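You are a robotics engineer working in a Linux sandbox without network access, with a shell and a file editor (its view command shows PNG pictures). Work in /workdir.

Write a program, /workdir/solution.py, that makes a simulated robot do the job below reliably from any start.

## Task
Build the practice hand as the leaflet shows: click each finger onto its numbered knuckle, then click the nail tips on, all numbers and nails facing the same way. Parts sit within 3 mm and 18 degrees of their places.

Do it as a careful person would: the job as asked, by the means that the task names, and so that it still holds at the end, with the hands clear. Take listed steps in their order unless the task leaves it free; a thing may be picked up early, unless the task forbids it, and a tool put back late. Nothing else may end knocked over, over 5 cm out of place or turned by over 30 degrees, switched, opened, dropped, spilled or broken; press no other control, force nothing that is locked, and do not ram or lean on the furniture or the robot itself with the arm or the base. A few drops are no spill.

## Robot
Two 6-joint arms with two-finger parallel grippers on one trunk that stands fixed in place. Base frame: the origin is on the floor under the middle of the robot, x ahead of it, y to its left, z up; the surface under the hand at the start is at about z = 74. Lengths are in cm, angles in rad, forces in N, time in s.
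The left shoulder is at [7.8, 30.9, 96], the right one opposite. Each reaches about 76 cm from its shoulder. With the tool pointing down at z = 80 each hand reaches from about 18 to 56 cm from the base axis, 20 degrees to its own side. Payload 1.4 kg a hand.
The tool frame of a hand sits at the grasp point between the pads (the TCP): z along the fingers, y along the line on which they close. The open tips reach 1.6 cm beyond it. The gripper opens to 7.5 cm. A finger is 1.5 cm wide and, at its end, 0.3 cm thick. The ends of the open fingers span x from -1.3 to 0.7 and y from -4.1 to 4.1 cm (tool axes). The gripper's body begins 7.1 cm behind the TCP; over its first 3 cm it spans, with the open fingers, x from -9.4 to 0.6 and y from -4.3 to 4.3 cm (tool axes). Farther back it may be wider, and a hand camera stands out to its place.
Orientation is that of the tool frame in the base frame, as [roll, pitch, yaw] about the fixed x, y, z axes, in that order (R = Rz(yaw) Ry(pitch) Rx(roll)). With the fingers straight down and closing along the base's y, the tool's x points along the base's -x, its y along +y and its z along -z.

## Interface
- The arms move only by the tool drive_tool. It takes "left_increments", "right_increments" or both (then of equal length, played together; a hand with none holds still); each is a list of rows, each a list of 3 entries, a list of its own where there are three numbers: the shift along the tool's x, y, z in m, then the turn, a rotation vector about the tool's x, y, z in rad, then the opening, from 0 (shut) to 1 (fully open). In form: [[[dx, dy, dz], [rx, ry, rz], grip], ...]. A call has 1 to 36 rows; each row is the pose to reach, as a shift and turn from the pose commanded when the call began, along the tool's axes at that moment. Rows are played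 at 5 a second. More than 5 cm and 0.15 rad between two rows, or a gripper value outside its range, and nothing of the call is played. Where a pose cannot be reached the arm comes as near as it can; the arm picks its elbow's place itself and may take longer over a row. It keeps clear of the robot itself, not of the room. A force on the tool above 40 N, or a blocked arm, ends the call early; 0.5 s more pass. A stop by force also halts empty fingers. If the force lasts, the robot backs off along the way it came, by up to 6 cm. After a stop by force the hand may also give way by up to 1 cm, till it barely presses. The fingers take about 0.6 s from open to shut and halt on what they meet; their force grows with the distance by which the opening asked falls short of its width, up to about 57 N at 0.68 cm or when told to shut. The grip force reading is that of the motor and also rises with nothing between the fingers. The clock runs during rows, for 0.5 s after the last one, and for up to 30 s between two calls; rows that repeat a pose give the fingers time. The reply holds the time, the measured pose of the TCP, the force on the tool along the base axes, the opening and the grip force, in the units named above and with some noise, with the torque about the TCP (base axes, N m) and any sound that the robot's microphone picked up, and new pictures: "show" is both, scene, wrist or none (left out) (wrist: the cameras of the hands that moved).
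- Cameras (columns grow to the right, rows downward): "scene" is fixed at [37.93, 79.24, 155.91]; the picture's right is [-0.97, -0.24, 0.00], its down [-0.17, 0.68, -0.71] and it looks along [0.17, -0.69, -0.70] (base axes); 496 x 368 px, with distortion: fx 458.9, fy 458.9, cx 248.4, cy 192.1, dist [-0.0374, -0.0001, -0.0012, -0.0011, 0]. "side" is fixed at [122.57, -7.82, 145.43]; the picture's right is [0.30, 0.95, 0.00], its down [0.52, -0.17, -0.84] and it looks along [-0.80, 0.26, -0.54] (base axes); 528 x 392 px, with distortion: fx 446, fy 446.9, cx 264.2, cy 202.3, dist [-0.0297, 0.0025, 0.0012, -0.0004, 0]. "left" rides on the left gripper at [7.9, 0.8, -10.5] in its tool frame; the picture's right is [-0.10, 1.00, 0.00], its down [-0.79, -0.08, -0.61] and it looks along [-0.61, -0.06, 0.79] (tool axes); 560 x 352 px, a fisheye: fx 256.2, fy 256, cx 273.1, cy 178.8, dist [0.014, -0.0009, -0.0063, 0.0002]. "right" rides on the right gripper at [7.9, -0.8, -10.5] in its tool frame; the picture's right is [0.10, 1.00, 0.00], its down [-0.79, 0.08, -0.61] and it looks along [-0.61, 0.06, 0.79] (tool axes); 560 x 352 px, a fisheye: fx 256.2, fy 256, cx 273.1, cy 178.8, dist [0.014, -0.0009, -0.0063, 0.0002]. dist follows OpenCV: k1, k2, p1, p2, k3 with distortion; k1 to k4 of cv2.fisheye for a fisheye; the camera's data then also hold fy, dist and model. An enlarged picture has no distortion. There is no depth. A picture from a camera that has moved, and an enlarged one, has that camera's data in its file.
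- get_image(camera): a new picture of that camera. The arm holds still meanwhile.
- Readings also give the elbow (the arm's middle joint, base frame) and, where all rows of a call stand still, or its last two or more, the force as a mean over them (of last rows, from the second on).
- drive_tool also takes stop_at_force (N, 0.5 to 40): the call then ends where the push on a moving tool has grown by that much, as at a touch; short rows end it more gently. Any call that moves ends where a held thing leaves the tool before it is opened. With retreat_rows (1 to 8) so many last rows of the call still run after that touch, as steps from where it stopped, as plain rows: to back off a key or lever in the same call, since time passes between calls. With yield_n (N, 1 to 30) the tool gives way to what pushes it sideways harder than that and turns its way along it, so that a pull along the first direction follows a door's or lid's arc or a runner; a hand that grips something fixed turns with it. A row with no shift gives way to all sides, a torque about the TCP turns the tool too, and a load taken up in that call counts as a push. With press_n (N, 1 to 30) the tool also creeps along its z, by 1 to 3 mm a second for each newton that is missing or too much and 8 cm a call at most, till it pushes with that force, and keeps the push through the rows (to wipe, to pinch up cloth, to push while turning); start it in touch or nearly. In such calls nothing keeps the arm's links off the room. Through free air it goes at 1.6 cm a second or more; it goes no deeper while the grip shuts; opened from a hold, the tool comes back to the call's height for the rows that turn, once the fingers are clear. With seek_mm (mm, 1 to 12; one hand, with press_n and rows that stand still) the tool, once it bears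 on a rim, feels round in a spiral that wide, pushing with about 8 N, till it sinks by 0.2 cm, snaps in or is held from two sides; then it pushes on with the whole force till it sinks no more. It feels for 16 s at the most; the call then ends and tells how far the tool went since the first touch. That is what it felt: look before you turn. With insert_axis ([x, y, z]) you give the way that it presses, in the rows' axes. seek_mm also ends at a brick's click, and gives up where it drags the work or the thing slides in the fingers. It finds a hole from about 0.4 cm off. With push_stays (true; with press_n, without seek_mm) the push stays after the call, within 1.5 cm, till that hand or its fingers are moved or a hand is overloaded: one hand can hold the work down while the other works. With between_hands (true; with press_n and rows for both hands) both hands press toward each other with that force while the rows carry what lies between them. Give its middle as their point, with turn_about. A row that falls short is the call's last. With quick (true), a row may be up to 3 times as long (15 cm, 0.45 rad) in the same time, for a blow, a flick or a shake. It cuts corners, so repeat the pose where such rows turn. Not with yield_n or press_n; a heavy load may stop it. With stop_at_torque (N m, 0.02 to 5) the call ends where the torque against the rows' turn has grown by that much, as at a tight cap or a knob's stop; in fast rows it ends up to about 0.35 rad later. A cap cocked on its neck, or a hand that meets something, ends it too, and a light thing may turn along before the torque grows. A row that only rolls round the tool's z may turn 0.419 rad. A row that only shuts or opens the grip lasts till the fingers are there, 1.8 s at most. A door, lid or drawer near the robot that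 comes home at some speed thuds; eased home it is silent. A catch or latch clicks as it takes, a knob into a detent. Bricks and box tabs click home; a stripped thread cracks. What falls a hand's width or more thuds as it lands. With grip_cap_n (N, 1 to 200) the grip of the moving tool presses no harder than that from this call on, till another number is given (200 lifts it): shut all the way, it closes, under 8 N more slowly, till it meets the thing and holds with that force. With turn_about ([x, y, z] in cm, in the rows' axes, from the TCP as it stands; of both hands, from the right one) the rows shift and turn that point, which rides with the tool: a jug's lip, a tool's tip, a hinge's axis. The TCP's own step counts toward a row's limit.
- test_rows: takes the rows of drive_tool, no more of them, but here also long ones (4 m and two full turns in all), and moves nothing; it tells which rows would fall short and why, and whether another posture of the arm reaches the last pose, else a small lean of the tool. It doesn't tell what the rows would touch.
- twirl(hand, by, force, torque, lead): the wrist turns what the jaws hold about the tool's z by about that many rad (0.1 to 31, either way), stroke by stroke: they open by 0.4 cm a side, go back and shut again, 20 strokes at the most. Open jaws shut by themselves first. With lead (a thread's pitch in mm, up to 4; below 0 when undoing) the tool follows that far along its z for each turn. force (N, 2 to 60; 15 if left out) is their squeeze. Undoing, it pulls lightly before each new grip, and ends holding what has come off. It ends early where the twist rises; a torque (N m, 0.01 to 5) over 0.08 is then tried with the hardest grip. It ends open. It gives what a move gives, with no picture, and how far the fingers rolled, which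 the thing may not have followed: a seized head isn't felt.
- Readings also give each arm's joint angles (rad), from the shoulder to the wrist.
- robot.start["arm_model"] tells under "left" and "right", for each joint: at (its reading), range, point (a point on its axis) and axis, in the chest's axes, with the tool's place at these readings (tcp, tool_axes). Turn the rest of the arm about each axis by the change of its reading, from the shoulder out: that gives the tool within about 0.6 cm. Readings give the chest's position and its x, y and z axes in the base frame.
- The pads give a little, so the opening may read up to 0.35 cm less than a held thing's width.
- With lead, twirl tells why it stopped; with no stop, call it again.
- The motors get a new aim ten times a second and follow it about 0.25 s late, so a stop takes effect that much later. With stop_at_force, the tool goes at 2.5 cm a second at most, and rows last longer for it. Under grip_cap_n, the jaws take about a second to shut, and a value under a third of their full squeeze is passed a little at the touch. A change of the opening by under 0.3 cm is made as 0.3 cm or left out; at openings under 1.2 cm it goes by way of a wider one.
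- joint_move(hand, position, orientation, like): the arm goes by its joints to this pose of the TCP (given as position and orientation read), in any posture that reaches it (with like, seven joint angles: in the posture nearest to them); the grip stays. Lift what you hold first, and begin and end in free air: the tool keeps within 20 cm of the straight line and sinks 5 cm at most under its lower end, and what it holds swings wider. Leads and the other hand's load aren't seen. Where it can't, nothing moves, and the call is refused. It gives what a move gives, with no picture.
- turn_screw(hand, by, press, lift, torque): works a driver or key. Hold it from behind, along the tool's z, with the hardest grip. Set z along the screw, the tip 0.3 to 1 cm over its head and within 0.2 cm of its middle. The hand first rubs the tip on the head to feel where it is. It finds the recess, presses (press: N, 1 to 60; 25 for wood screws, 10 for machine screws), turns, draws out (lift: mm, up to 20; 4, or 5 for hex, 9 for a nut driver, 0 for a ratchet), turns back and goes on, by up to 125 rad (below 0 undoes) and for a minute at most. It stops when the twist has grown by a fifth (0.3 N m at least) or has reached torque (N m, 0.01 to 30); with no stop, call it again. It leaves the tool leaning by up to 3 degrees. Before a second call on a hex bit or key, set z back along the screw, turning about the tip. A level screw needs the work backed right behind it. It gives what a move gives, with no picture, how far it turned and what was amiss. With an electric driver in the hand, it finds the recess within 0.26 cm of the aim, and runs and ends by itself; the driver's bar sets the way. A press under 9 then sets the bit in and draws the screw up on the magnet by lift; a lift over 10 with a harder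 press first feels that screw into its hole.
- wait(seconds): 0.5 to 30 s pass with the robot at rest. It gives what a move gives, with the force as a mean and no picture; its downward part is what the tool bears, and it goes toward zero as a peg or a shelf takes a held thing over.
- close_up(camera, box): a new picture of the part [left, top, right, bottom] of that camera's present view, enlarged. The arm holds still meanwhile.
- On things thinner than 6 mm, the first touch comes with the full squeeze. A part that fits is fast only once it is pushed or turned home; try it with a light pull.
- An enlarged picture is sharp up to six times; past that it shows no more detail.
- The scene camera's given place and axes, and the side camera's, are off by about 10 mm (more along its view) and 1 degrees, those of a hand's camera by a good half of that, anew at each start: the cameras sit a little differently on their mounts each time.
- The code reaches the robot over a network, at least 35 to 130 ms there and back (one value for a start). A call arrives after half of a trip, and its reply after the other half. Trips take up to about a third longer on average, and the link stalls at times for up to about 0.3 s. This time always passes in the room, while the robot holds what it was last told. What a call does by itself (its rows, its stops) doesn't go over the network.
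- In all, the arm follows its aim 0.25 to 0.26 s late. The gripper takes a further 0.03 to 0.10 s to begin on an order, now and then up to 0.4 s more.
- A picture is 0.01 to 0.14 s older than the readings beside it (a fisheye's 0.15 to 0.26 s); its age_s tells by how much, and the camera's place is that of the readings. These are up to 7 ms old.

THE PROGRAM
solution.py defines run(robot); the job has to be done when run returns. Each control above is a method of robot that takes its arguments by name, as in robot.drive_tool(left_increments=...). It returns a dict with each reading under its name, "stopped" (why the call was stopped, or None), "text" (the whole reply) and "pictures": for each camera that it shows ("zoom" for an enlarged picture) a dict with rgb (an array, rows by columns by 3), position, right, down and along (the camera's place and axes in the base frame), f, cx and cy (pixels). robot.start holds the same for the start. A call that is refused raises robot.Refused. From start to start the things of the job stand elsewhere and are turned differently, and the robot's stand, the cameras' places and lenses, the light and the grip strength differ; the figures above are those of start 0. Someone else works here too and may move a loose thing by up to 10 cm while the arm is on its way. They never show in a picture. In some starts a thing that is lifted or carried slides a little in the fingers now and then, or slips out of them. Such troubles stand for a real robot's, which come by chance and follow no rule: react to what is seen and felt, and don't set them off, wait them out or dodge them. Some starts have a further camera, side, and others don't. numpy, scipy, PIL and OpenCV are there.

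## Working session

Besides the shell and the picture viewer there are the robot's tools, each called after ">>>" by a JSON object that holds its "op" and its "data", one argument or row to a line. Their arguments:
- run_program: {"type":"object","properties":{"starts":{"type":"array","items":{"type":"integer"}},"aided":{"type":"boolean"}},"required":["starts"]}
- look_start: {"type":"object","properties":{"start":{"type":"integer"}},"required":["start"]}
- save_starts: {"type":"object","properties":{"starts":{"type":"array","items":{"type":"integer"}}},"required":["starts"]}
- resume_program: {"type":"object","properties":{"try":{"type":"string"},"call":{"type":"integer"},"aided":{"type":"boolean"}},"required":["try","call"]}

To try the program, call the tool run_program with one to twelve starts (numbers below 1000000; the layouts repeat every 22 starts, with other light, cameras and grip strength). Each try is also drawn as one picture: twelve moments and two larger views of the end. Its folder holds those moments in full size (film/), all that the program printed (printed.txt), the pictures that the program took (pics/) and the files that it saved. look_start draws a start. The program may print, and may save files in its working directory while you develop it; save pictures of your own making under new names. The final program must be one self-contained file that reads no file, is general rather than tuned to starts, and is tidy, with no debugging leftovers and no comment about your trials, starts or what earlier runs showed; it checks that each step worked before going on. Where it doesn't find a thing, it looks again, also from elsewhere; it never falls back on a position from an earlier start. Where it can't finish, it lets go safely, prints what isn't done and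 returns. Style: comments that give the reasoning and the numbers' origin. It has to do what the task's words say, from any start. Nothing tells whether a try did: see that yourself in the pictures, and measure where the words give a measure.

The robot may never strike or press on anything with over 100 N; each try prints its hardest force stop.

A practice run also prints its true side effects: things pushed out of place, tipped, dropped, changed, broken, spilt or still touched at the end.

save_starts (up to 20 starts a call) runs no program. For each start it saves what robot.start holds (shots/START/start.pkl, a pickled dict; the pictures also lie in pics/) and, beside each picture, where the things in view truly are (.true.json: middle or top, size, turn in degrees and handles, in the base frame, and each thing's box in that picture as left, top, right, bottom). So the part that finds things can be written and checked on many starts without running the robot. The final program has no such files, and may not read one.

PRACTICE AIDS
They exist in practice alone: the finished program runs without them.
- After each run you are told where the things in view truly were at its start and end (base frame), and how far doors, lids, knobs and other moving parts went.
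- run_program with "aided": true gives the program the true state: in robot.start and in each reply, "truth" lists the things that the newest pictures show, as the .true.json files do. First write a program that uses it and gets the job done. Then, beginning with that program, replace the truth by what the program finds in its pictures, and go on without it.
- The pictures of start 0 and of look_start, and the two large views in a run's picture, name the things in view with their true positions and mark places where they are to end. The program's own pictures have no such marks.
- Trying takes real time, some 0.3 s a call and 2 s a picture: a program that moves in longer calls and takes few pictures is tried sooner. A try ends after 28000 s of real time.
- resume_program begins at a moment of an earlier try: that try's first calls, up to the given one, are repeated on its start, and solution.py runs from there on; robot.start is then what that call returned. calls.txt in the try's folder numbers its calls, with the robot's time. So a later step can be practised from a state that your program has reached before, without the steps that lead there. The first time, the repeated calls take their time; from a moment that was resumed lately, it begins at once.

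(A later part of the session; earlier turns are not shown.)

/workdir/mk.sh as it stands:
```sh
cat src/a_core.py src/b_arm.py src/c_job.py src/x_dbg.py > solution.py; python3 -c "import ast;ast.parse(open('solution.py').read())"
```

```bash
cd /workdir && cat src/b_arm.py
```

```text
# ---------------------------------------------------------------- the arms

# A joint acts as a spring with dry friction. These values are measured from the readings' answer to small steps of the
# aim and, for the last two, from wrist pictures. They run: swing, shoulder, elbow, wrist pitch, yaw and roll.
STIFFNESS = np.array([80, 80, 80, 10, 10, 10.])  # N m per rad
FRICTION = np.array([6, 16, 11, 12, 6, 7]) / 1000  # by how much the aim has to lead before a joint moves
BACKLASH = 0.0029  # the swing joint's play to each side, which its reading doesn't show
FLEX = 0.05  # the share of a joint's lag behind its aim by which its link bends too
STAND, FINGER_BLOCK, NAIL_BLOCK = range(3)  # the bodies on the board


class Links:
    """Forward and inverse kinematics of one arm, from the robot's own arm model."""
    TURNING = [0, 1, 3, 4, 5, 6]  # of the seven readings, the third belongs to no joint

    def __init__(self, model, chest):
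        self.home, self.limits = (np.array(model[k])[self.TURNING] for k in ('at', 'range'))
        self.limits[2, 0] = 0.4  # with the elbow any straighter, small steps of the tool take large ones of the joints
        self.points = np.array(model['point'])[self.TURNING] + chest
        self.axes = unit(np.array(model['axis'])[self.TURNING])
        self.tool = pose(np.add(model['tcp'], chest), Rotation.from_matrix(np.array(model['tool_axes']).T).as_matrix())

    def forward(self, q, slopes=False):
        T, points, axes = np.eye(4), [], []
        for point, axis, angle in zip(self.points, self.axes, q - self.home):
            points.append(apply(T, point))
            axes.append(T[:3, :3] @ axis)
            R = turn(axis * angle)
            T = T @ pose(point - R @ point, R)
        T = T @ self.tool
        return (T, np.c_[np.cross(axes, T[:3, 3] - np.array(points)), axes].T) if slopes else T

    def solve(self, goal, q):
        """Joint angles for a pose by damped least squares, and what is missed (a radian counts as 20 cm)."""
        weight = np.repeat([1, 20], 3)
        for _ in range(60):
            T, J = self.forward(q, True)
            miss = weight * (offset(T, goal).reshape(2, 3) @ T[:3, :3].T).ravel()
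            J = J * weight[:, None]
            J = J * ~np.where(J.T @ miss < 0, q <= self.limits[:, 0], q >= self.limits[:, 1])
            step = np.linalg.solve(J.T @ J + (0.5 + 10 * np.linalg.norm(miss)) * np.eye(6), J.T @ miss)
            q = np.clip(q + step / max(1, abs(step).max() / 0.4), *self.limits.T)
            if abs(step).max() < 1e-5:
                break
        return q, np.linalg.norm(miss)


class Belief:
    """Kalman estimate of the board's height, of x, y and yaw of each body, and of six joint errors for each arm.

    A `view` is a function from such a state to a body's pose in a camera's axes.
    """

    def __init__(self):
        # The board, 0.8 thick, lies on a top at about 74. The joint errors add up to the 2 to 6 degrees of the tool.
        self.x = np.r_[74.8, np.zeros(21)]
        self.P = np.diag(np.r_[0.7, np.ones(9), np.tile([.02, .015, .02, .03, .04, .04], 2)] ** 2)

    def place(self, body, x=None):
        x = self.x if x is None else x
        a, b, yaw = x[1 + 3 * body:4 + 3 * body]
        return pose((a, b, x[0]), turn(yaw * UP))

    def guess(self, body, spot):
        """Forgets where a body was and supposes it near that spot."""
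        slots = np.arange(3) + 1 + 3 * body
        self.x[slots], self.P[slots], self.P[:, slots] = spot, 0, 0
        self.unsettle(body, 2, 0.1)

    def unsettle(self, body, shift, yaw):
        """Allows for a body having moved by about that much."""
        slots = np.arange(3) + 1 + 3 * body
        self.P[slots, slots] += np.square([shift, shift, yaw])

    def expect(self, view):
        """The expected pose, its slopes and its covariance."""
        T = view(self.x)
        H = np.array([offset(T, view(self.x + d)) for d in 1e-5 * np.eye(len(self.x))]).T / 1e-5
        return T, H, H @ self.P @ H.T

    def learn(self, view, seen, doubt):
        """Takes over a fitted pose and its covariance, in which the expectation is already weighed."""
        _, H, S = self.expect(view)
        gain = self.P @ H.T @ np.linalg.inv(S)
        self.P = self.P - gain @ (S - doubt) @ gain.T
        for _ in range(3):
            self.x = self.x + gain @ offset(view(self.x), seen)


class Arm:
    """One arm, steered joint by joint, since friction and sag belong to the joints. `q` is where the joints are read,
    and `aim` where they are told to be. Goals are true poses in the base frame; a `point` is in the tool's axes."""

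    def __init__(self, robot, side, belief):
        self.robot, self.side, self.belief = robot, side, belief
        self.links = Links(robot.start['arm_model'][side], robot.start['chest position'])
        self.slots = np.arange(6) + (10 if side == 'left' else 16)
        self.q = self.aim = self.links.home
        self.grip, self.slack, self.sounds = 1., 0., ''
        self.sag = np.zeros(6)  # how far the joints come to rest short of their aims; learnt by `move`
        self.kicks = np.outer([-1, 1], [0.005, 0.018, 0.012])  # what starts the big joints each way; learnt by `trim`
        self.note(robot.start)
        self.whole = Picture(robot.start['pictures'][side])
        self.mount = self.calibrate()
        self.anchor()

    def calibrate(self):
        """The camera's pose in the tool's axes. It sits some 6 mm off its given place, which the open jaws show."""
        told, shape = inverse(self.whole.place) @ self.read, jaws(7.5)
        tips = np.array([0, 0, 1.])
        found = self.whole.search(shape, told, tips, 24, scales=np.arange(0.88, 1.13, 0.03), blur=1)
        found = pose(apply(found, tips) - told[:3, :3] @ tips, told[:3, :3])
        doubt = np.diag([1, 1, 1, 1e-4, 1e-4, 1e-4])
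        return inverse(self.whole.fit(shape, found, found, doubt, spreads=(3, 2, 2, 1.5, 1.5, 1, 1, 1))[0])

    def note(self, reply):
        """Takes in a reply. The joint angles come from the tool's pose, which is given more finely."""
        self.reply, self.opening = reply, reply[self.side + '_gripper_width']
        self.sounds += ' '.join(re.findall('heard:.*', reply['text']))
        self.read = pose(reply[self.side + '_position'],
                         Rotation.from_euler('xyz', reply[self.side + '_orientation']).as_matrix())
        q = self.links.solve(self.read, self.q)[0]
        self.slack = np.clip(self.slack - (q[0] - self.q[0]), -BACKLASH, BACKLASH)
        # The joint errors change with the posture, by up to 0.3 degrees over a long move.
        self.belief.P[self.slots, self.slots] += min(0.005, 0.012 * abs(q - self.q).max()) ** 2
        self.q = q

    def error(self, x=None):
        """What the joints' true angles have beyond their readings."""
        return (self.belief.x if x is None else x)[self.slots] + np.r_[self.slack, FLEX * (self.q - self.aim)[1:]]

    def tool(self, x=None):
        return self.links.forward(self.q + self.error(x))

    def levers(self, q, point):
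        """How a point shifts with each joint (cm per rad)."""
        T, J = self.links.forward(q, True)
        return J[:3] + np.cross(J[3:].T, T[:3, :3] @ point).T

    def reaches(self, goal):
        q, miss = self.links.solve(goal, self.links.home)
        return miss < 0.05 and abs(q[:, None] - self.links.limits).min() > 0.04

    def picture(self, centre=None):
        """The wrist camera's view or, with a centre (camera axes), the 20 degrees around it at three times the size."""
        if centre is None:
            shot = self.robot.get_image(camera=self.side)['pictures'][self.side]
        else:
            u = np.clip(self.whole.pixels(centre), 95, self.whole.size - 95)
            shot = self.robot.close_up(camera=self.side, box=np.r_[u - 95, u + 95].tolist())['pictures']['zoom']
        self.belief.P[self.slots, self.slots] += 0.0015 ** 2  # keeps the newest picture the weightiest
        return Picture(shot)

    def anchor(self):
        """Rows count from the commanded pose, which is unknown at first and after a stop. This makes it known."""
        self.aim = self.q
        self.note(self.robot.joint_move(
            hand=self.side, position=self.read[:3, 3].tolist(), like=self.reply[self.side + '_joint angles'],
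            orientation=Rotation.from_matrix(self.read[:3, :3]).as_euler('xyz').tolist()))

    def steer(self, aims):
        """Plays joint aims as rows, within the limits of 5 cm, 0.15 rad and 36 rows. Tells if nothing stopped it."""
        steps = [self.aim]
        for aim in aims:
            d = offset(self.links.forward(steps[-1]), self.links.forward(aim))
            count = int(max(np.linalg.norm(d[:3]) / 4, np.linalg.norm(d[3:]) / 0.12)) + 1
            steps += list(np.linspace(steps[-1], aim, count + 1)[1:])
        for k in range(1, len(steps), 36):
            stretch, origin = steps[k:k + 36], self.links.forward(self.aim)
            rows = [[(d[:3] / 100).tolist(), d[3:].tolist(), self.grip]
                    for d in (offset(origin, self.links.forward(aim)) for aim in stretch)]
            self.note(self.robot.drive_tool(**{self.side + '_increments': rows}))
            self.aim = stretch[-1]
            if self.reply['stopped']:
                self.anchor()
                return False
        return True

    def ease(self, q):
        """The aim that leaves the joints at q in the middle of their friction, so that the tool pushes on nothing."""
        return q + self.sag + np.r_[self.kicks.mean(0), 0, 0, 0]

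    def move(self, *goals, stride=2.5):
        """Goes along straight lines, each joint's aim leading by its friction. It ends some 3 mm from the goal."""
        error = self.error()
        T, q, lead, aims = self.tool(), self.q, 0, []
        for goal in goals:
            d = offset(T, goal)
            count = int(max(np.linalg.norm(d[:3]) / stride, np.linalg.norm(d[3:]) / 0.08)) + 1
            for k in range(1, count + 1):
                change = self.links.solve(nudge(T, d * k / count), q + error)[0] - error - q
                lead = lead + (np.sign(change) * FRICTION - lead) * np.minimum(1, abs(change) / 0.004)
                q = q + change
                aims.append(self.ease(q) + lead)
            T = goal
        # A stretched arm takes longer to settle.
        if not self.steer(aims + [aims[-1]] + [self.ease(q)] * (2 if q[2] > 0.9 else 5)):
            return False
        # A miss of up to 0.003 rad is chance; beyond that it is mostly weight that the motors don't make up for.
        miss = np.clip(q - self.q, -0.02, 0.02)
        self.sag = np.clip(self.sag + 0.7 * (miss - np.clip(miss, -0.003, 0.003)), -0.04, 0.04)
        return True

    def trim(self, point, target, within, above=0.):
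        """Brings a point to a target, `within` so much sideways, in height and in reach. Only the three big joints
        move, each kicked just past its friction and eased again. With `above` the point ends that much higher, on the
        arc along which `lower` will take it to the target."""
        for _ in range(8):
            J = self.levers(self.q + self.error(), point)[:, :3]
            change = np.linalg.solve(J, target - apply(self.tool(), point))
            change[1] += above / J[2, 1]
            off = abs(change) * (np.hypot(*J[:2, 0]), abs(J[2, 1]), np.hypot(*J[:2, 2])) / within
            if off.max() < 1:
                return True
            busy, way = np.nonzero(off > 0.7)[0], np.sign(change)
            side = (way[busy] > 0).astype(int)
            goal = self.q.copy()
            goal[busy] += change[busy]
            aims = np.tile(self.ease(goal), (3, 1))
            # The kick lasts a single row, in which a joint makes about half its way; so the way counts twice.
            aims[0, busy] = (goal + self.sag)[busy] + self.kicks[side, busy] + np.clip(change, -0.008, 0.008)[busy]
            if 0 in busy:  # the swing joint would overshoot, and gets a ramp instead
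                aims[:, 0] = np.linspace(self.aim[0], goal[0] + self.sag[0] + self.kicks[side[0], 0], 4)[1:]
            if not self.steer(aims):
                break
            short = np.clip(0.7 * (goal - self.q)[busy], -0.004, 0.004)
            limits = np.sort(way[busy, None] * FRICTION[busy, None] * [0.25, 2]).T
            self.kicks[side, busy] = np.clip(self.kicks[side, busy] + short, *limits)
        return False

    def lower(self, point, by):
        """Lowers a point by the shoulder alone; friction holds the other joints, so it doesn't stray."""
        goal = self.q - np.eye(6)[1] * by / self.levers(self.q, point)[2, 1]
        push = self.ease(goal) + np.sign(goal - self.q) * FRICTION
        self.steer([*np.linspace(self.ease(self.q), push, 5)[1:], push])

    def press(self, point, level, forces):
        """Winds the joints up so that a point, held at that level, pushes with each of these forces in turn. An aim
        that merely lay deeper would push askew, because the wrist is eight times softer than the arm."""
        error, T = self.error(), self.tool()
        q = self.links.solve(pose((level - apply(T, point)[2]) * UP) @ T, self.q + error)[0]
        give = self.levers(q, point) / 100 / STIFFNESS
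        self.steer([self.ease(q - error) + force @ give for force in forces])

    def relax(self):
        self.steer([self.ease(self.q)] * 2)

    def open_to(self, width):
        """Opens or shuts the jaws, with time for their lag and travel (up to 1.1 s)."""
        self.grip = width / 7.5
        self.steer([self.aim] * 6)
```

```bash
cd /workdir && cat src/c_job.py
```

```text
# ---------------------------------------------------------------- the job

# The leaflet builds the thumb, then index and little finger, then middle and ring finger; then their nail tips alike.
ORDER = [0, 1, 4, 2, 3]
FINGER_NAMES = ['thumb', 'index finger', 'middle finger', 'ring finger', 'little finger']
COLOURS = [('red', (190, 30, 30)), ('blue', (30, 60, 170)), ('yellow', (230, 190, 20)), ('green', (30, 150, 80)),
           ('purple', (120, 40, 130))]
BODY_NAMES = ['hand stand', 'finger block', 'nail block']

# Grasps in order of preference: arm, azimuth and tilt of the jaws, and how far behind the part's axis and above its
# foot the TCP lies. The fingers stand only 2.15 apart, so the jaws come in aslant, over the shorter neighbour. The
# values are worked out from the shapes, to keep jaws and camera clearest of the hand, the blocks and the other parts.
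FINGER_GRASPS = [[('left', 5, 45, .7, 2.9)],
                 [('left', -20, 42, .6, 3.7)],
                 [('left', -58, 44, 1.05, 4.9), ('left', -45, 50, 1.15, 5.5)],
                 [('left', -64, 45, 1.05, 5.2), ('left', -54, 45, 1.1, 5.25)],
                 [('left', -45, 42, .75, 3.2)]]
NAIL_GRASPS = [[('right', 14, 48, .9, 1.9), ('left', 3, 48, .9, 1.9)],
               [('right', 60, 51, 1.05, 1.9), ('left', -68, 35, .3, 2.1), ('left', -60, 35, .3, 2.1)],
               [('left', -62, 48, 1, 1.9)],
               [('left', -66, 48, 1, 1.9), ('left', -60, 48, 1, 1.9)],
               [('left', -60, 48, 1, 1.9)]]
OPEN = 4.2  # leaves over 1 cm on each side of a part, and as much to its neighbours on the block
HIGH = 103  # here the jaws pass 2.5 cm over the finished hand
# Where the tool goes to look for a thing (x, y, azimuth, tilt). From each the fisheye takes in most of the board.
OVERVIEWS = [(36, 15, 0, 15), (34, -2, -25, 20), (34, -6, 35, 20), (36, 38, 0, 15), (40, 0, 30, 30), (42, 15, 0, 25)]


class Trouble(Exception):
    """A step that didn't work in any of its attempts."""


class Part:
    """A finger or a nail tip. It stands `at` a place on a `body`, or is held; its `seat` is on the stand."""

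    def __init__(self, i, is_nail):
        if is_nail:
            colour, self.rgb = COLOURS[i]
            self.name, self.shape, self.grasps = colour + ' nail tip', nail, NAIL_GRASPS[i]
            self.home, self.at, self.seat = NAIL_BLOCK, NAIL_PEGS[i], KNUCKLES[i] + LENGTHS[i] * UP
            self.height, self.width, self.peg_height = 3.7, 1.68, 0.8
        else:
            self.name, self.shape, self.grasps = FINGER_NAMES[i], partial(finger, i), FINGER_GRASPS[i]
            self.home, self.at, self.seat = FINGER_BLOCK, FINGER_PEGS[i], KNUCKLES[i]
            self.height, self.width, self.peg_height = LENGTHS[i] + 0.8, 2 * FINGER_RADII[i][2], 1.2
        self.body, self.done = self.home, False


def grasp(azimuth, tilt, behind, height):
    """The tool's pose in a part's axes."""
    return pose(turn(np.radians(azimuth) * UP) @ [-behind, 0, height], leaning(azimuth, tilt))


def circling(force):
    """Forces that push down while 3 N go once round, which works a part over its peg's chamfer or out of a jam."""
    sides = 3 * np.c_[ROUND[::4], np.zeros(8)]
    return [-0.6 * force * UP, *(sides - force * UP), sides[0] - force * UP, -force * UP, -6 * UP]


def ramp(peak):
    """Forces of one straight push."""
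    return np.outer(np.r_[np.linspace(6, peak, 6)[1:], peak, np.linspace(peak, 4, 4)[1:]], -UP)


class Job:
    def __init__(self, robot):
        self.belief = Belief()
        self.arms = {side: Arm(robot, side, self.belief) for side in ('left', 'right')}
        self.arm = self.arms['right']
        self.parts = [Part(i, is_nail) for is_nail in (False, True) for i in ORDER]
        self.bodies = [stand(), block(0.4, 1.0, 0.12), block(0.34, 0.6, 0.1)]
        self.found = set()
        # The part in the jaws, and its pose in the tool's axes: now, and when it last came to rest in them.
        self.held = self.hold = self.first_hold = None

    # ---- seeing

    def parts_on(self, body):
        return [part for part in self.parts if part.body == body]

    def solids(self, body, without=None):
        return self.bodies[body] + [solid for part in self.parts_on(body) if part is not without
                                    for solid in part.shape(part.at)]

    def view(self, body):
        return lambda x=None: inverse(self.arm.tool(x) @ self.arm.mount) @ self.belief.place(body, x)

    def screens(self, body):
        """What may hide a body: the jaws, the other bodies and the held part."""
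        tool = inverse(self.arm.mount)
        screens = [(jaws(self.arm.opening), tool, 0.15)]
        screens += [(self.solids(other), self.view(other)(), 0.15) for other in self.found - {body}]
        return screens + ([(self.held.shape(), tool @ self.hold, 0.1)] if self.held else [])

    def match(self, picture, body, about, wide=False):
        """Fits a body both from where it is expected and from a search around its point `about`, and keeps the better.
        A wide search covers the 6 degrees by which the camera may be off, and as much again in place."""
        expected, _, doubt = self.belief.expect(self.view(body))
        solids, screens = self.solids(body), self.screens(body)
        reach, rolls, scale = (40, np.radians([-6, -3, 0, 3, 6]), 0.06) if wide else (14, [0], 0.03)
        rough = picture.search(solids, expected, about, reach, screens, rolls, (1 - scale, 1, 1 + scale))
        fits = [picture.fit(solids, T, expected, doubt, screens) for T in (expected, rough)]
        return max(fits, key=lambda fit: fit[2])

    def look(self, body, about, wide=False, enlarged=False):
        """Corrects the belief from a wrist picture. Gives the picture, or None if the body isn't where expected."""
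        picture = self.arm.picture(apply(self.view(body)(), about) if enlarged else None)
        T, doubt, score = self.match(picture, body, about, wide)
        if score < (0.45 if body == STAND else 0.55):  # many of the hand's edges are faint, skin before skin
            return None
        self.belief.learn(self.view(body), T, doubt)
        return picture

    def shows(self, picture, part, at, T):
        """How well a picture shows a part at a place on its body, whose pose in the camera's axes is T."""
        screens = self.screens(part.body) + [(self.solids(part.body, without=part), T, 0.02)]
        return picture.agreement(part.shape(at), T, screens)

    def recognise(self, picture, body):
        """Seeks a body all over a picture of the board, and tells if it is there."""
        fits, before = [], (self.belief.x.copy(), self.belief.P.copy())
        for x, y, yaw in picture.spots(self.arm.tool() @ self.arm.mount, self.belief.x[0] + BLOCK_TOP, body == STAND):
            # The disc doesn't show the stand's yaw. A block looks the same both ways round, but for its parts.
            for extra in (-0.3, -0.15, 0, 0.15, 0.3) if body == STAND else (0, np.pi):
                self.belief.guess(body, (x, y, yaw + extra))
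                T, doubt, score = self.match(picture, body, (0, 0, 0))
                if body != STAND and self.parts_on(body):
                    score = (score + np.mean([self.shows(picture, p, p.at, T) for p in self.parts_on(body)])) / 2
                fits.append((score, (x, y, yaw + extra), T, doubt))
        score, spot, T, doubt = max(fits, key=lambda fit: fit[0], default=(0, None, None, None))
        if score < (0.6 if body == STAND else 0.55):
            self.belief.x, self.belief.P = before
            return False
        self.belief.guess(body, spot)
        self.belief.learn(self.view(body), T, doubt)
        self.belief.unsettle(body, 0.2, 0.04)  # from afar a fit may catch on the wrong one of two close edges
        self.found.add(body)
        return True

    def sort_out(self, body):
        """Tells which part stands on which peg of a block: fingers by their length, nail tips by their colour."""
        picture = self.look(body, 3 * UP, enlarged=True)
        if not picture:
            return False
        parts, T = self.parts_on(body), self.view(body)()
        pegs = np.array([part.at for part in parts])
        if body == FINGER_BLOCK:
            likeness = [[picture.agreement(p.shape(at), T, self.screens(body)) for at in pegs] for p in parts]
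        else:
            plate = [(-0.885, y, z) for y in (-0.2, 0, 0.2) for z in (1.6, 2, 2.4, 2.8)]
            seen = picture.tones_at(picture.pixels(apply(T, pegs[:, None] + plate))).mean(1)[:, 1:]
            known = Picture.tone(np.array([part.rgb for part in parts]))[:, 1:]
            likeness = unit(known - known.mean(0)) @ unit(seen - seen.mean(0)).T  # the means take out the colour cast
        # Where the picture leaves it open, the order in which the kit is packed decides.
        for part, k in zip(parts, linear_sum_assignment(likeness + 0.05 * np.eye(len(parts)), maximize=True)[1]):
            part.at = pegs[k]
        return True

    def locate(self, body):
        """Finds a body anywhere on the board, from one overview after another."""
        full = body != STAND and len(self.parts_on(body)) == 5
        self.found.discard(body)
        for x, y, azimuth, tilt in OVERVIEWS:
            goal = pose((x, y, HIGH), leaning(azimuth, tilt))
            if self.arm.reaches(goal):
                self.rise()
                self.arm.move(goal)
                if self.recognise(self.arm.picture(), body) and (not full or self.sort_out(body)):
                    return
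        raise Trouble('the %s was not found' % BODY_NAMES[body])

    def check_hold(self, picture, margin):
        """Finds how the part sits in the jaws. The grasp tells that better than a picture can, above all along the line
        of sight; so the part counts as having slid only if that agrees better by the margin."""
        camera, solids = inverse(self.arm.mount), self.held.shape()
        screens = [self.screens(STAND)[0], (self.solids(STAND), self.view(STAND)(), 0.05)]
        expected, doubt = camera @ self.first_hold, np.diag([.06, .06, .1, .012, .012, .01]) ** 2
        firm = picture.fit(solids, camera @ self.hold, expected, doubt, screens)
        slid = max((picture.fit(solids, T, T, 9 * doubt, screens, spreads=(8, 6, 5, 4, 3, 2.5, 2, 2, 2))
                    for T in (expected @ pose(z * UP) for z in np.arange(-1.8, 0.7, 0.3))), key=lambda fit: fit[2])
        if slid[2] > max(0.45, firm[2] + margin):
            self.hold = self.first_hold = self.arm.mount @ slid[0]
        elif firm[2] > 0.45:
            self.hold = self.arm.mount @ firm[0]

    # ---- moving about

    def rise(self):
        T = self.arm.tool()
        if T[2, 3] < HIGH - 2:
            self.arm.move(pose((HIGH - T[2, 3]) * UP) @ T)

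    def park(self):
        """Takes the arm up and out to its own side, clear of the board and of the other arm."""
        self.rise()
        self.arm.move(pose((26, 48 if self.arm.side == 'left' else -48, HIGH), leaning(0, 10)))

    def use(self, side):
        if self.arms[side] is not self.arm:
            self.park()
            self.arm = self.arms[side]

    def travel(self, goal):
        """Goes up clear of the blocks' parts, along a lane 6 cm before the hand, and in and down to the goal."""
        frame = self.belief.place(STAND)
        start, end = (inverse(frame) @ T for T in (self.arm.tool(), goal))
        # The jaws' tips hang 1.5 cm under the TCP. A held part hangs lower, and may slide by another centimetre.
        hanging = start[2, 3] - (start @ self.hold)[2, 3] + 1 if self.held else 1.5
        tallest = max([1] + [part.height for part in self.parts_on(FINGER_BLOCK) + self.parts_on(NAIL_BLOCK)])
        floor = BLOCK_TOP + tallest + hanging + 1.5
        path = [pose((min(T[0, 3], x), T[1, 3], max(T[2, 3], floor)), T[:3, :3])
                for T, x in ((start, np.inf), (start, -6), (end, -6), (end, np.inf))]
        arrived = self.arm.move(*[frame @ T for T in path], goal)
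        self.check_grip()
        return arrived and np.linalg.norm(offset(goal, self.arm.tool())[:3]) < 2.5

    def approach(self, body, goal, about):
        """Goes to a pose near a body and sees that it is still there; if it has been moved, finds it anew."""
        for attempt in range(4):
            if attempt:
                self.locate(body)
            if self.travel(goal()) and self.look(body, about, wide=True):
                return
        raise Trouble('the %s could not be reached' % BODY_NAMES[body])

    # ---- taking a part

    def choose(self, part):
        """The first grasp with which an arm reaches both the part and its seat."""
        ends = [self.belief.place(part.body) @ pose(part.at), self.belief.place(STAND) @ pose(part.seat)]
        for side, *numbers in part.grasps:
            G = grasp(*numbers)
            if all(self.arms[side].reaches(pose(up * UP) @ T @ G) for T in ends for up in (0, 5)):
                break
        return side, G

    def close_on(self, part, G):
        """Brings the open jaws, which stand about the part, to the grasp G and shuts them. Tells if it is good."""
        arm, body, middle = self.arm, part.body, part.at + 2 * UP
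        for _ in range(3):
            if not self.look(body, middle):
                return False
            goal = self.belief.place(body) @ pose(part.at) @ G
            if np.linalg.norm(offset(arm.tool(), goal)[3:]) > 0.025:
                arm.move(goal)
            before = arm.tool()
            settled = arm.trim(np.zeros(3), goal[:3, 3], within=(0.15, 0.12, 0.1))
            if settled and np.linalg.norm(offset(before, arm.tool())[:3]) < 0.3:  # so short a way needs no new look
                break
        arm.open_to(0)
        self.belief.unsettle(body, 0.1, 0.01)  # the closing jaws may draw the block along
        if abs(arm.opening + 0.15 - part.width) > 0.3 or not self.look(body, middle):  # the pads give by 0.15
            return False
        self.hold = self.first_hold = inverse(arm.tool()) @ self.belief.place(body) @ pose(part.at)
        # At the hand the jaws have some 0.4 cm of room, of which the grasp may use up no more than a part.
        miss = inverse(self.hold)[:3, 3] - G[:3, 3]
        return abs(miss[:2] @ unit(G[:2, 2])) < 0.22 and abs(miss[2]) < 0.3

    def pick(self, part):
        body = part.body
        if body not in self.found:
            self.locate(body)
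        side, G = self.choose(part)
        self.use(side)
        hover = max(other.height for other in self.parts_on(body)) + 3 - G[2, 3]

        def goal(up=hover):
            return self.belief.place(body) @ pose(part.at + up * UP) @ G

        for _ in range(3):
            self.arm.grip = OPEN / 7.5
            self.approach(body, goal, part.at + 2 * UP)
            self.arm.move(goal(), goal(0), stride=1.2)
            for _ in range(2):
                if self.close_on(part, G):
                    self.held, part.body = part, None
                    self.arm.move(pose(2 * UP) @ self.arm.tool(), stride=0.4)  # slowly off the peg, 1 cm long
                    self.belief.unsettle(body, 0.1, 0.01)
                    return
                self.arm.open_to(OPEN)
            self.arm.move(pose(hover * UP) @ self.arm.tool(), stride=1.2)
        raise Trouble('the %s could not be picked up' % part.name)

    def check_grip(self):
        if self.held and self.arm.opening < 0.8:  # half the thinnest part's width
            part, self.held = self.held, None
            raise Trouble('the %s slipped out of the jaws' % part.name)

    # ---- putting it on

    def foot(self):
        """Where the held part's foot is from its seat, in the stand's axes."""
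        return (inverse(self.belief.place(STAND)) @ self.arm.tool() @ self.hold)[:3, 3] - self.held.seat

    def seat(self, *shift):
        return self.belief.place(STAND) @ pose(self.held.seat + shift)

    def goal(self, *shift):
        """The tool's pose that has the held part upright, facing as the hand does, so far from its seat."""
        return self.seat(*shift) @ inverse(self.hold)

    def inspect(self, margin=0.09):
        """Sees the hand and the held part in one enlarged picture, so that the camera's own errors cancel."""
        self.check_grip()
        picture = self.look(STAND, self.held.seat + 0.6 * self.foot() + 0.2 * self.held.height * UP, enlarged=True)
        if picture:
            self.check_hold(picture, margin)
        return picture

    def line_up(self, aside):
        """Brings the part's foot 0.5 cm over its peg, or that much aside of it. Tells if it got there."""
        arm, top = self.arm, self.held.peg_height
        for _ in range(4):
            if not self.inspect():
                return False
            if np.linalg.norm(offset(arm.tool(), self.goal(0, 0, 0))[3:]) > 0.03 or self.foot()[2] < top:
                arm.move(self.goal(*aside, top + 0.8))
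            before = self.foot()
            arm.trim(self.hold[:3, 3], self.seat(*aside, top)[:3, 3], within=(0.1, 0.2, 0.08), above=0.5)
            if np.hypot(*(self.foot() - before)[:2]) < 0.15:
                break
        return np.hypot(*(self.foot()[:2] - aside)) < 0.25

    def press_home(self):
        """Sets the part on its peg and pushes ever harder till it snaps. Tells if it did.

        A finger slides down freely, and is lowered all the way first: a force would tip it in the jaws meanwhile. A
        nail tip sinks only under force. Clicks take up to 25 N, and the joints' friction takes up to 10 N more.
        """
        self.arm.lower(self.hold[:3, 3], self.foot()[2] - 0.1)
        first = None
        for k, forces in enumerate([*map(circling, (6, 9, 13)), *map(ramp, (16, 22, 27, 31)), circling(27), ramp(35)]):
            if k < 3 and self.foot()[2] < 0.35:
                continue
            self.arm.press(self.hold[:3, 3], self.seat(0, 0, max(0.15, self.foot()[2] - 0.2))[2, 3], forces)
            self.belief.unsettle(STAND, 0.03, 0.005)
            self.check_grip()
            if 'snap' in self.arm.sounds:
                return True
            # A part that has skidded off, or hasn't sunk at all under 22 N, isn't on its peg.
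            height, astray = self.foot()[2], np.hypot(*self.foot()[:2]) > 0.6
            first = height if first is None else first
            if astray or k >= 4 and height > max(0.35, first - 0.15):
                break
        return False

    def lift_off(self):
        """Draws the part off its peg with a light pull. Tells if it came."""
        self.arm.relax()
        for _ in range(3):
            self.arm.move(self.goal(*self.foot()[:2], self.held.peg_height + 0.9), stride=0.4)
            if self.foot()[2] > self.held.peg_height + 0.3:
                return True
        return False

    def fit_on(self, part):
        arm, top = self.arm, part.peg_height
        arm.sounds = ''
        # The pictures err most along the line of sight, so further attempts are spread along it.
        for shift in 2 * (0, -0.22, 0.22, 0, -0.4, 0.4):
            if shift == 0:  # 3 cm before its seat, the part hides none of the pegs
                self.approach(STAND, lambda: self.goal(-3, 0, top + 1), part.seat)
                self.inspect()
                arm.move(self.goal(-1.5, 0, top + 0.8), self.goal(0, 0, top + 0.8), stride=0.7)
            ahead = unit((inverse(self.belief.place(STAND)) @ arm.tool())[:2, 2])
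            if self.line_up(shift * ahead):
                if self.press_home() or not self.lift_off():  # what withstands the pull is fast, even if unheard
                    return
                self.inspect(margin=0)  # the pushes may have shifted it in the jaws
        raise Trouble('the %s would not go on' % part.name)

    def let_go(self, part):
        """Opens no wider than the neighbours allow, and leaves upward till the jaws' tips are over the part."""
        arm = self.arm
        arm.relax()
        arm.open_to(part.width + 0.4)
        part.body, part.at, self.held = STAND, part.seat, None
        frame = self.belief.place(STAND)
        T = inverse(frame) @ arm.tool()
        clear = part.seat[2] + part.height + 2.5 - T[2, 3]
        arm.move(frame @ pose((-0.3, 0, clear)) @ T, frame @ pose((-4, 0, clear)) @ T, stride=0.8)

    def confirm(self, part):
        """Sees that the part has stayed on, and is right down on its seat rather than 4 mm above it."""
        for attempt in range(3):
            if attempt:
                self.arm.move(pose((-2, 0, 0)) @ self.arm.tool())
            picture = self.look(STAND, part.seat + 2 * UP, wide=attempt > 0, enlarged=True)
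            if picture:
                down, high = (self.shows(picture, part, part.seat + z * UP, self.view(STAND)()) for z in (0, 0.4))
                if down > max(0.4, high):
                    part.done = True
                    return
        raise Trouble('the %s is not seen in its place' % part.name)

    def put_down(self):
        """Stands a part that is still held on the free strip between its block's two rows of pegs."""
        part = self.held
        if not part:
            return
        spot = np.array([0, part.at[1], BLOCK_TOP])

        def goal(up):
            return self.belief.place(part.home) @ pose(spot + up * UP) @ inverse(self.hold)

        self.approach(part.home, lambda: goal(8), spot)
        self.arm.move(goal(8), goal(-0.3), stride=0.8)
        self.arm.open_to(part.width + 1)
        self.held = None

    def build(self):
        self.use('left')
        self.locate(STAND)
        for part in self.parts:
            self.pick(part)
            self.fit_on(part)
            self.let_go(part)
            self.confirm(part)


def run(robot):
    job = Job(robot)
    for step in (job.build, job.put_down, job.park):
        try:
            step()
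        except (Trouble, robot.Refused) as trouble:
            print('Stopped:', trouble)
    undone = [part.name for part in job.parts if not part.done]
    if undone:
        print('Not put on:', ', '.join(undone))
```

```bash
cd /workdir && cat src/x_dbg.py; cat dev/sum.py; cat dev/stat.py; sh mk.sh; ls dev
```

```text
# ---- dev hooks
import pickle, time as _tm
_T0 = _tm.time()
np.set_printoptions(precision=2, suppress=True, linewidth=200)
_N = [0]; _F = open('log.txt', 'w'); _T = [0]
def log(*a): print('%6.1f %4.0f %3.0f' % (_T[0], _tm.time() - _T0, _tm.process_time()), *a, file=_F, flush=True)
def wrap(cls, name):
    def deco(f):
        old = getattr(cls, name); setattr(cls, name, lambda self, *a, **k: f(old, self, *a, **k))
    return deco
def overlay(pic, items, name):
    im = pic.rgb[:, :, ::-1].copy()
    for solids, T, screens in items:
        S = pic.outline(solids, T, screens, gap=6)
        if not len(S): continue
        u, n = pic.trace(S, T); r, w = pic.nearest_edge(u, n, 1.2)
        for p, ww in zip(u, w): cv2.circle(im, tuple(np.round(p * 16).astype(int)), 12, (0, 255, 0) if ww > .3 else (0, 0, 255), -1, cv2.LINE_AA, 4)
    f = 'v%03d_%s' % (_N[0], name); cv2.imwrite(f + '.jpg', im); return f
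@wrap(Arm, 'note')
def _(old, s, r):
    old(s, r); _T[0] = r['time']; _N[0] += r is not s.robot.start
    if r.get('stopped'): log('#%d' % _N[0], 'STOPPED', r['stopped']); print('STOPPED', r['time'], r['stopped'])
    for h in re.findall('heard:.*', r['text']): log('#%d' % _N[0], h); 'snap' in h or print(r['time'], h)
@wrap(Arm, 'picture')
def _(old, s, *a, **k):
    _N[0] += 1; s.last = old(s, *a, **k); return s.last
@wrap(Arm, 'trim')
def _(old, s, point, target, *a, **k):
    n = _N[0]; m0 = apply(s.tool(), point) - target; r = old(s, point, target, *a, **k)
    log('   trim', r, _N[0] - n, m0, '->', apply(s.tool(), point) - target, (s.kicks.T * 1000).round().tolist()); return r
@wrap(Arm, 'move')
def _(old, s, *g, **k):
    r = old(s, *g, **k); d = offset(g[-1], s.tool()); log('#%d' % _N[0], '  move', s.side, len(g), 'to', g[-1][:3, 3], 'miss', s.tool()[:3, 3] - g[-1][:3, 3], np.degrees(d[3:]).round(1), 'sag', (s.sag * 1000).round().astype(int)); return r
for _n in ('lower', 'press'):
    @wrap(Arm, _n)
    def _(old, s, *a, _n=_n, **k):
        r = old(s, *a, **k); log('#%d' % _N[0], '  ', _n, np.abs(a[-1]).max().round(2), 'base', _J[0].foot() if _J[0].held else '', s.reply[s.side + '_force']); return r
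_J = [None]
@wrap(Job, '__init__')
def _(old, s, r): _J[0] = s; old(s, r)
def snap(s, kind, pic, *args):
    a = s.arm; shot = {k: v for k, v in pic.shot.items() if k != 'rgb'}
    shot['png'] = cv2.imencode('.png', pic.rgb)[1]
    state = dict(kind=kind, n=_N[0], args=args, shot=shot, x=s.belief.x.copy(), P=s.belief.P.copy(), side=a.side, q=a.q, aim=a.aim, slack=a.slack, mount=a.mount, opening=a.opening,
                 parts=[(p.body, p.at) for p in s.parts], held=s.parts.index(s.held) if s.held else None, hold=s.hold, first_hold=s.first_hold, found=set(s.found))
    with open('snaps.pkl', 'ab') as f: pickle.dump(state, f)
_IN = [0]
@wrap(Job, 'match')
def _(old, s, pic, *a, **k):
    if not _IN[0]: snap(s, 'match', pic, *a, *k.values())
    return old(s, pic, *a, **k)
@wrap(Job, 'match')
def _(old, s, *a, **k): s.m = old(s, *a, **k); return s.m
@wrap(Job, 'look')
def _(old, s, body, about, **k):
    p = lambda: apply(inverse(s.belief.place(body)), s.arm.tool()[:3, 3]); p0 = p(); r = old(s, body, about, **k)
    f = overlay(s.arm.last, [(s.solids(body), s.m[0], s.screens(body))], 'look') if not (s.held and k.get('enlarged')) or not r else ''
    log('#%d' % _N[0], ' look', body, ''.join(n[0] for n in k if k[n]), 'q %.2f' % s.m[2], 'corr', p() - p0, 'FAIL' if not r else ''); return r
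_FITS = []
@wrap(Picture, 'fit')
def _(old, s, *a, **k): r = old(s, *a, **k); _FITS.append(r); return r
@wrap(Job, 'check_hold')
def _(old, s, pic, margin):
    del _FITS[:]; h0 = s.first_hold; r = old(s, pic, margin); V = s.view(STAND)(); sc = s.screens(STAND); slid = max(_FITS[1:], key=lambda f: f[2])
    c, d = offset(h0, s.hold), offset(h0, s.arm.mount @ slid[0]); k = 0 if h0 is s.first_hold else 2
    overlay(pic, [(s.solids(STAND), V, sc), (s.held.shape(), inverse(s.arm.mount) @ s.hold, [sc[0], (s.solids(STAND), V, .05)])], 'hold')
    rel = inverse(s.belief.place(STAND)) @ s.arm.tool() @ s.hold
    log('     hold', k, np.array([_FITS[0][2], slid[2]]), c[:3], np.degrees(c[3:5]).round(1), 'loose', d[:3], 'BASE', s.foot(), np.degrees(offset(np.eye(4), rel)[3:]).round(1), s.held.name[:5], s.arm.opening); return r
@wrap(Job, 'recognise')
def _(old, s, pic, body):
    del _FITS[:]; snap(s, 'recognise', pic, body); _IN[0] = 1; r = old(s, pic, body); _IN[0] = 0
    log('LOCATED' if r else 'locate FAIL', body, np.array(sorted(f[2] for f in _FITS)[::-2][:5]), s.belief.x[1 + 3 * body:4 + 3 * body], s.belief.x[0]); return r
_lsa = linear_sum_assignment
def linear_sum_assignment(M, maximize):
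    import itertools; tot = sorted((M[range(5), p].sum(), p) for p in itertools.permutations(range(5)))[::-1]
    log('SORTED' if tot[0][1] == (0, 1, 2, 3, 4) else 'SORT FAIL', tot[0][1], 'margin %.2f' % (tot[0][0] - tot[1][0])); return _lsa(M, maximize=maximize)
@wrap(Job, 'close_on')
def _(old, s, part, G):
    s.hold = None; r = old(s, part, G); log('closed', r if r else 'FAIL', s.arm.side, s.arm.opening, '' if s.hold is None else inverse(s.hold)[:3, 3] - G[:3, 3]); return r
@wrap(Job, 'pick')
def _(old, s, part):
    log('PICK', part.name); old(s, part)
@wrap(Job, 'line_up')
def _(old, s, aside):
    r = old(s, aside); log('lined', r if r else 'FAIL', aside, s.foot()); return r
@wrap(Job, 'fit_on')
def _(old, s, part):
    n = _N[0]; old(s, part); log('ON', part.name, _N[0] - n)
@wrap(Job, 'shows')
def _(old, s, *a): r = old(s, *a); s.sh = getattr(s, 'sh', [])[-5:] + [r]; return r
@wrap(Job, 'confirm')
def _(old, s, part):
    s.sh = []
    try: old(s, part)
    finally: log('shown' if len(s.sh) == 2 else 'shown FAIL', part.name, np.array(s.sh))
def resumed(robot, k, done):
    class Fake: start = pickle.load(open('/workdir/shots/%d/start.pkl' % (k % 22 if k >= 40 else k), 'rb'))
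    keep = Arm.anchor; Arm.anchor = lambda s: None; j = Job(Fake); Arm.anchor = keep
    for a in j.arms.values(): a.robot = robot; a.note(robot.start); a.note(robot.start); a.aim = a.q; a.grip = min(1, a.opening / 7.5)
    for a in j.arms.values(): a.anchor()
    j.arm = j.arms['left']
    for p in j.parts[:done]: p.done, p.body, p.at = True, STAND, p.seat
    return j
import sys,re,glob
for d in sorted(glob.glob('/workdir/runs/%s_start*'%sys.argv[1]),key=lambda d:int(d.split('start')[1])):
    try: L=open(d+'/log.txt').read().splitlines()
    except Exception: print(d,'no log'); continue
    out=[];peak=0;low=0
    for l in L:
        if 'PICK' in l: low=0
        if ' lower ' in l: low+=1
        m=re.search(r'press (\d+)',l)
        if m: peak=int(m.group(1))
        m=re.search(r' ON (\w+).* (\d+)$',l)
        if m: out.append('%s:%d%s'%(m.group(1)[:3],peak,'x%d'%low if low>1 else ''))
    print(d.split('/')[-1],L[-1].split()[0],' '.join(out))
    for l in L:
        if re.search('STOP|FAIL|picked False|TROUBLE|heard: (?!snap)',l): print('     ',l[:150])
        m=re.search(r'corr \[(.*?)\]',l)
        if m and max(abs(float(v)) for v in m.group(1).split())>2.5: print('     ',l[:150])
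        m=re.search(r'hold (\d) \[(.*?)\]',l)
        if m and (m.group(1)=='2' or max(map(float,m.group(2).split()))<.45): print('     ',l[:170])
        m=re.search(r'move .* miss \[(.*?)\]',l)
        if m and max(abs(float(v)) for v in m.group(1).split())>1: print('     ',l[:150])
import sys,re,glob,numpy as np,collections
np.set_printoptions(precision=2,suppress=True,linewidth=200)
D=collections.defaultdict(list)
for run in sys.argv[1:]:
  for d in sorted(glob.glob('/workdir/runs/%s_start*'%run)):
    side=None
    for l in open(d+'/log.txt'):
        v=lambda p:np.array(re.search(p+r' \[(.*?)\]',l).group(1).split(),float)
        if 'PICK' in l: first=None;six=None;q=[];hq=[]
        if 'closed' in l: side=l.split()[5]
        if ' lower ' in l: first=v('base');six=None
        if ' press ' in l:
            last=v('base')
            if six is None: six=last
        m=re.search(r"look 0 .*q (\S+)",l)
        if m: q.append(float(m.group(1)))
        m=re.search(r'hold \d \[(.*?)\]',l)
        if m: hq.append(float(m.group(1).split()[0]))
        m=re.search(r' ON (\w+)',l)
        if m: D[m.group(1)+' '+side].append(np.r_[first[:2],six-np.r_[first[:2],0],last-np.r_[first[:2],0],q[0],q[-1],hq[-1]])
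for k,a in D.items():
    a=np.array(a);print('%-13s'%k,len(a),'mean',a.mean(0));print(' '*16,'sd  ',a.std(0),'min q',a[:,-3:].min(0))
ba0.py
base.py
clear.py
clear2.py
dry.py
e1.py
e2.py
err0.py
find0.py
find1.py
g1.pkl
g2.pkl
geo0.py
geo1.py
geo2.py
geo3.py
geo4.py
ident.py
ik0.py
kin.py
lay.py
leaf.py
opt.py
p0.pkl
reach.py
reach2.py
score.py
slide.py
slide2.py
snaps.py
st0.py
st1.py
st2.py
st3.py
st4.py
stat.py
sum.py
t1.py
told.py
vis0.py
```

```bash
cd /workdir && cat dev/dry.py; grep -n "pic.rgb" src/x_dbg.py; sed -i "s/pic\.rgb/pic.shot['rgb']/g" src/x_dbg.py; sh mk.sh; timeout 500 python3 dev/dry.py 0 2>&1 | tail -20
```

```text
import sys
exec(open('/workdir/dev/lay.py').read())
for f in ('a_core','b_arm','c_job'): exec(open(f'/workdir/src/{f}.py').read())
class Fake:
    def __init__(s,k):
        s.start=start(k); s.r={k:v for k,v in s.start.items()}; s.r['stopped']=None; s.r['text']='heard: snap'; s.t=0
        s.T={h:pose(s.r[h+'_position'],Rotation.from_euler('xyz',s.r[h+'_orientation']).as_matrix()) for h in('left','right')}
    def put(s,h,T):
        s.T[h]=T; s.r[h+'_position']=T[:3,3]; s.r[h+'_orientation']=Rotation.from_matrix(T[:3,:3]).as_euler('xyz'); return dict(s.r)
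    def joint_move(s,hand,position,orientation,like): return s.put(hand,s.T[hand])
    def drive_tool(s,**k):
        (n,rows),=k.items(); h=n.split('_')[0]; d,w,g=rows[-1]; s.t+=len(rows)*.2+.5
        s.r[h+'_gripper_width']=max(g*7.5,W[0]); return s.put(h,nudge(s.T[h],np.r_[np.array(d)*100,w]))
W=[0]; BAD=[]; CUR=['']
Arm.calibrate=lambda s: np.eye(4)
_solve=Links.solve; _move=Arm.move
def move(s,*g,**k):
    worst=[0,None]
    def solve(l,goal,q):
        r=_solve(l,goal,q)
        if r[1]>worst[0]: worst[:]=r[1],goal[:3,3],r[0]
        return r
    Links.solve=solve; r=_move(s,*g,**k); Links.solve=_solve; s.sag*=0
    if worst[0]>.2: BAD.append('%s %s miss %.1f at %s q %s'%(CUR[0],s.side,*worst))
    return r
Arm.move=move
def one(k,dx):
    K=pose([dx,0,0])@layout(k); R=Fake(k); j=Job(R); del BAD[:]; sides=[]
    def locate(body):
        j.rise(); j.arm.move(pose((*OVERVIEWS[0][:2],HIGH),leaning(*OVERVIEWS[0][2:])))
        j.belief.guess(body,(*apply(K,[(0,0,0),(-3.5,19,0),(-3.5,-20,0)][body])[:2],np.arctan2(K[1,0],K[0,0]))); j.found.add(body)
    j.locate=locate; j.look=lambda *a,**k:True; j.inspect=lambda:True; j.confirm=lambda p:1; j.line_up=lambda a:True
    def click(): j.arm.move(j.goal(0,0,0)); return True
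    def close(p,G): j.arm.open_to(0); j.hold=inverse(G); return True
    j.press_home=click; j.close_on=close; Arm.trim=lambda *a,**k:True; Arm.lower=lambda *a:True
    pick=j.pick
    def p2(p): CUR[0]=p.name; W[0]=p.width-.15; pick(p); sides.append(j.arm.side[0]+str(int(round(np.degrees(np.arctan2(*inverse(j.hold)[1::-1,2]))))))
    j.pick=p2; j.build(); j.park(); print(k,dx,K[:2,3],' '.join(sides[2:]),'%.0fs'%R.t); [print('    ',b) for b in BAD]
if __name__=='__main__':
    for k in range(22): one(k,float(sys.argv[1]))
14:    im = pic.rgb[:, :, ::-1].copy()
45:    shot['png'] = cv2.imencode('.png', pic.rgb)[1]
     ring finger left miss 0.2 at [50.61 55.27 85.5 ] q [-0.68  1.23  0.47  1.54  0.79 -1.71]
     ring finger left miss 0.6 at [50.61 55.27 87.65] q [-0.68  1.17  0.51  1.54  0.79 -1.7 ]
6 0.0 [51.43  7.75] l-45 l-58 l-64 r14 r60 l-60 l-62 l-66 277s
7 0.0 [51.67 22.75] l-45 l-58 l-64 l3 l-68 l-60 l-62 l-66 266s
     green nail tip right miss 0.5 at [ 26.91  -5.27 103.  ] q [0.78 0.31 1.27 1.54 1.58 0.77]
8 0.0 [51.97  3.45] l-45 l-58 l-64 r14 r60 l-60 l-62 l-66 279s
9 0.0 [51.97  9.55] l-45 l-58 l-64 r14 r60 l-60 l-62 l-66 277s
10 0.0 [51.36 19.55] l-45 l-58 l-64 r14 l-68 l-60 l-62 l-66 276s
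11 0.0 [52.01 17.15] l-45 l-58 l-64 r14 r60 l-60 l-62 l-66 281s
12 0.0 [47.29  8.95] l-45 l-58 l-64 r14 r60 l-60 l-62 l-66 277s
13 0.0 [51.69 17.95] l-45 l-58 l-64 r14 r60 l-60 l-62 l-66 282s
14 0.0 [47.03 11.85] l-45 l-58 l-64 r14 r60 l-60 l-62 l-66 275s
15 0.0 [46.41 11.95] l-45 l-58 l-64 r14 r60 l-60 l-62 l-66 277s
16 0.0 [51.79 19.95] l-45 l-58 l-64 r14 l-68 l-60 l-62 l-66 282s
     blue nail tip right miss 0.6 at [ 47.28  13.01 103.  ] q [0.9  0.95 0.4  1.04 2.03 0.46]
17 0.0 [51.3   4.25] l-45 l-58 l-64 r14 r60 l-60 l-62 l-66 276s
18 0.0 [51.9  12.75] l-45 l-58 l-64 r14 r60 l-60 l-62 l-66 278s
19 0.0 [47.03 14.05] l-45 l-58 l-64 r14 r60 l-60 l-62 l-66 279s
20 0.0 [51.2  17.45] l-45 l-58 l-64 r14 r60 l-60 l-62 l-66 280s
21 0.0 [47.19 12.15] l-45 l-58 l-64 r14 r60 l-60 l-62 l-66 278s
```

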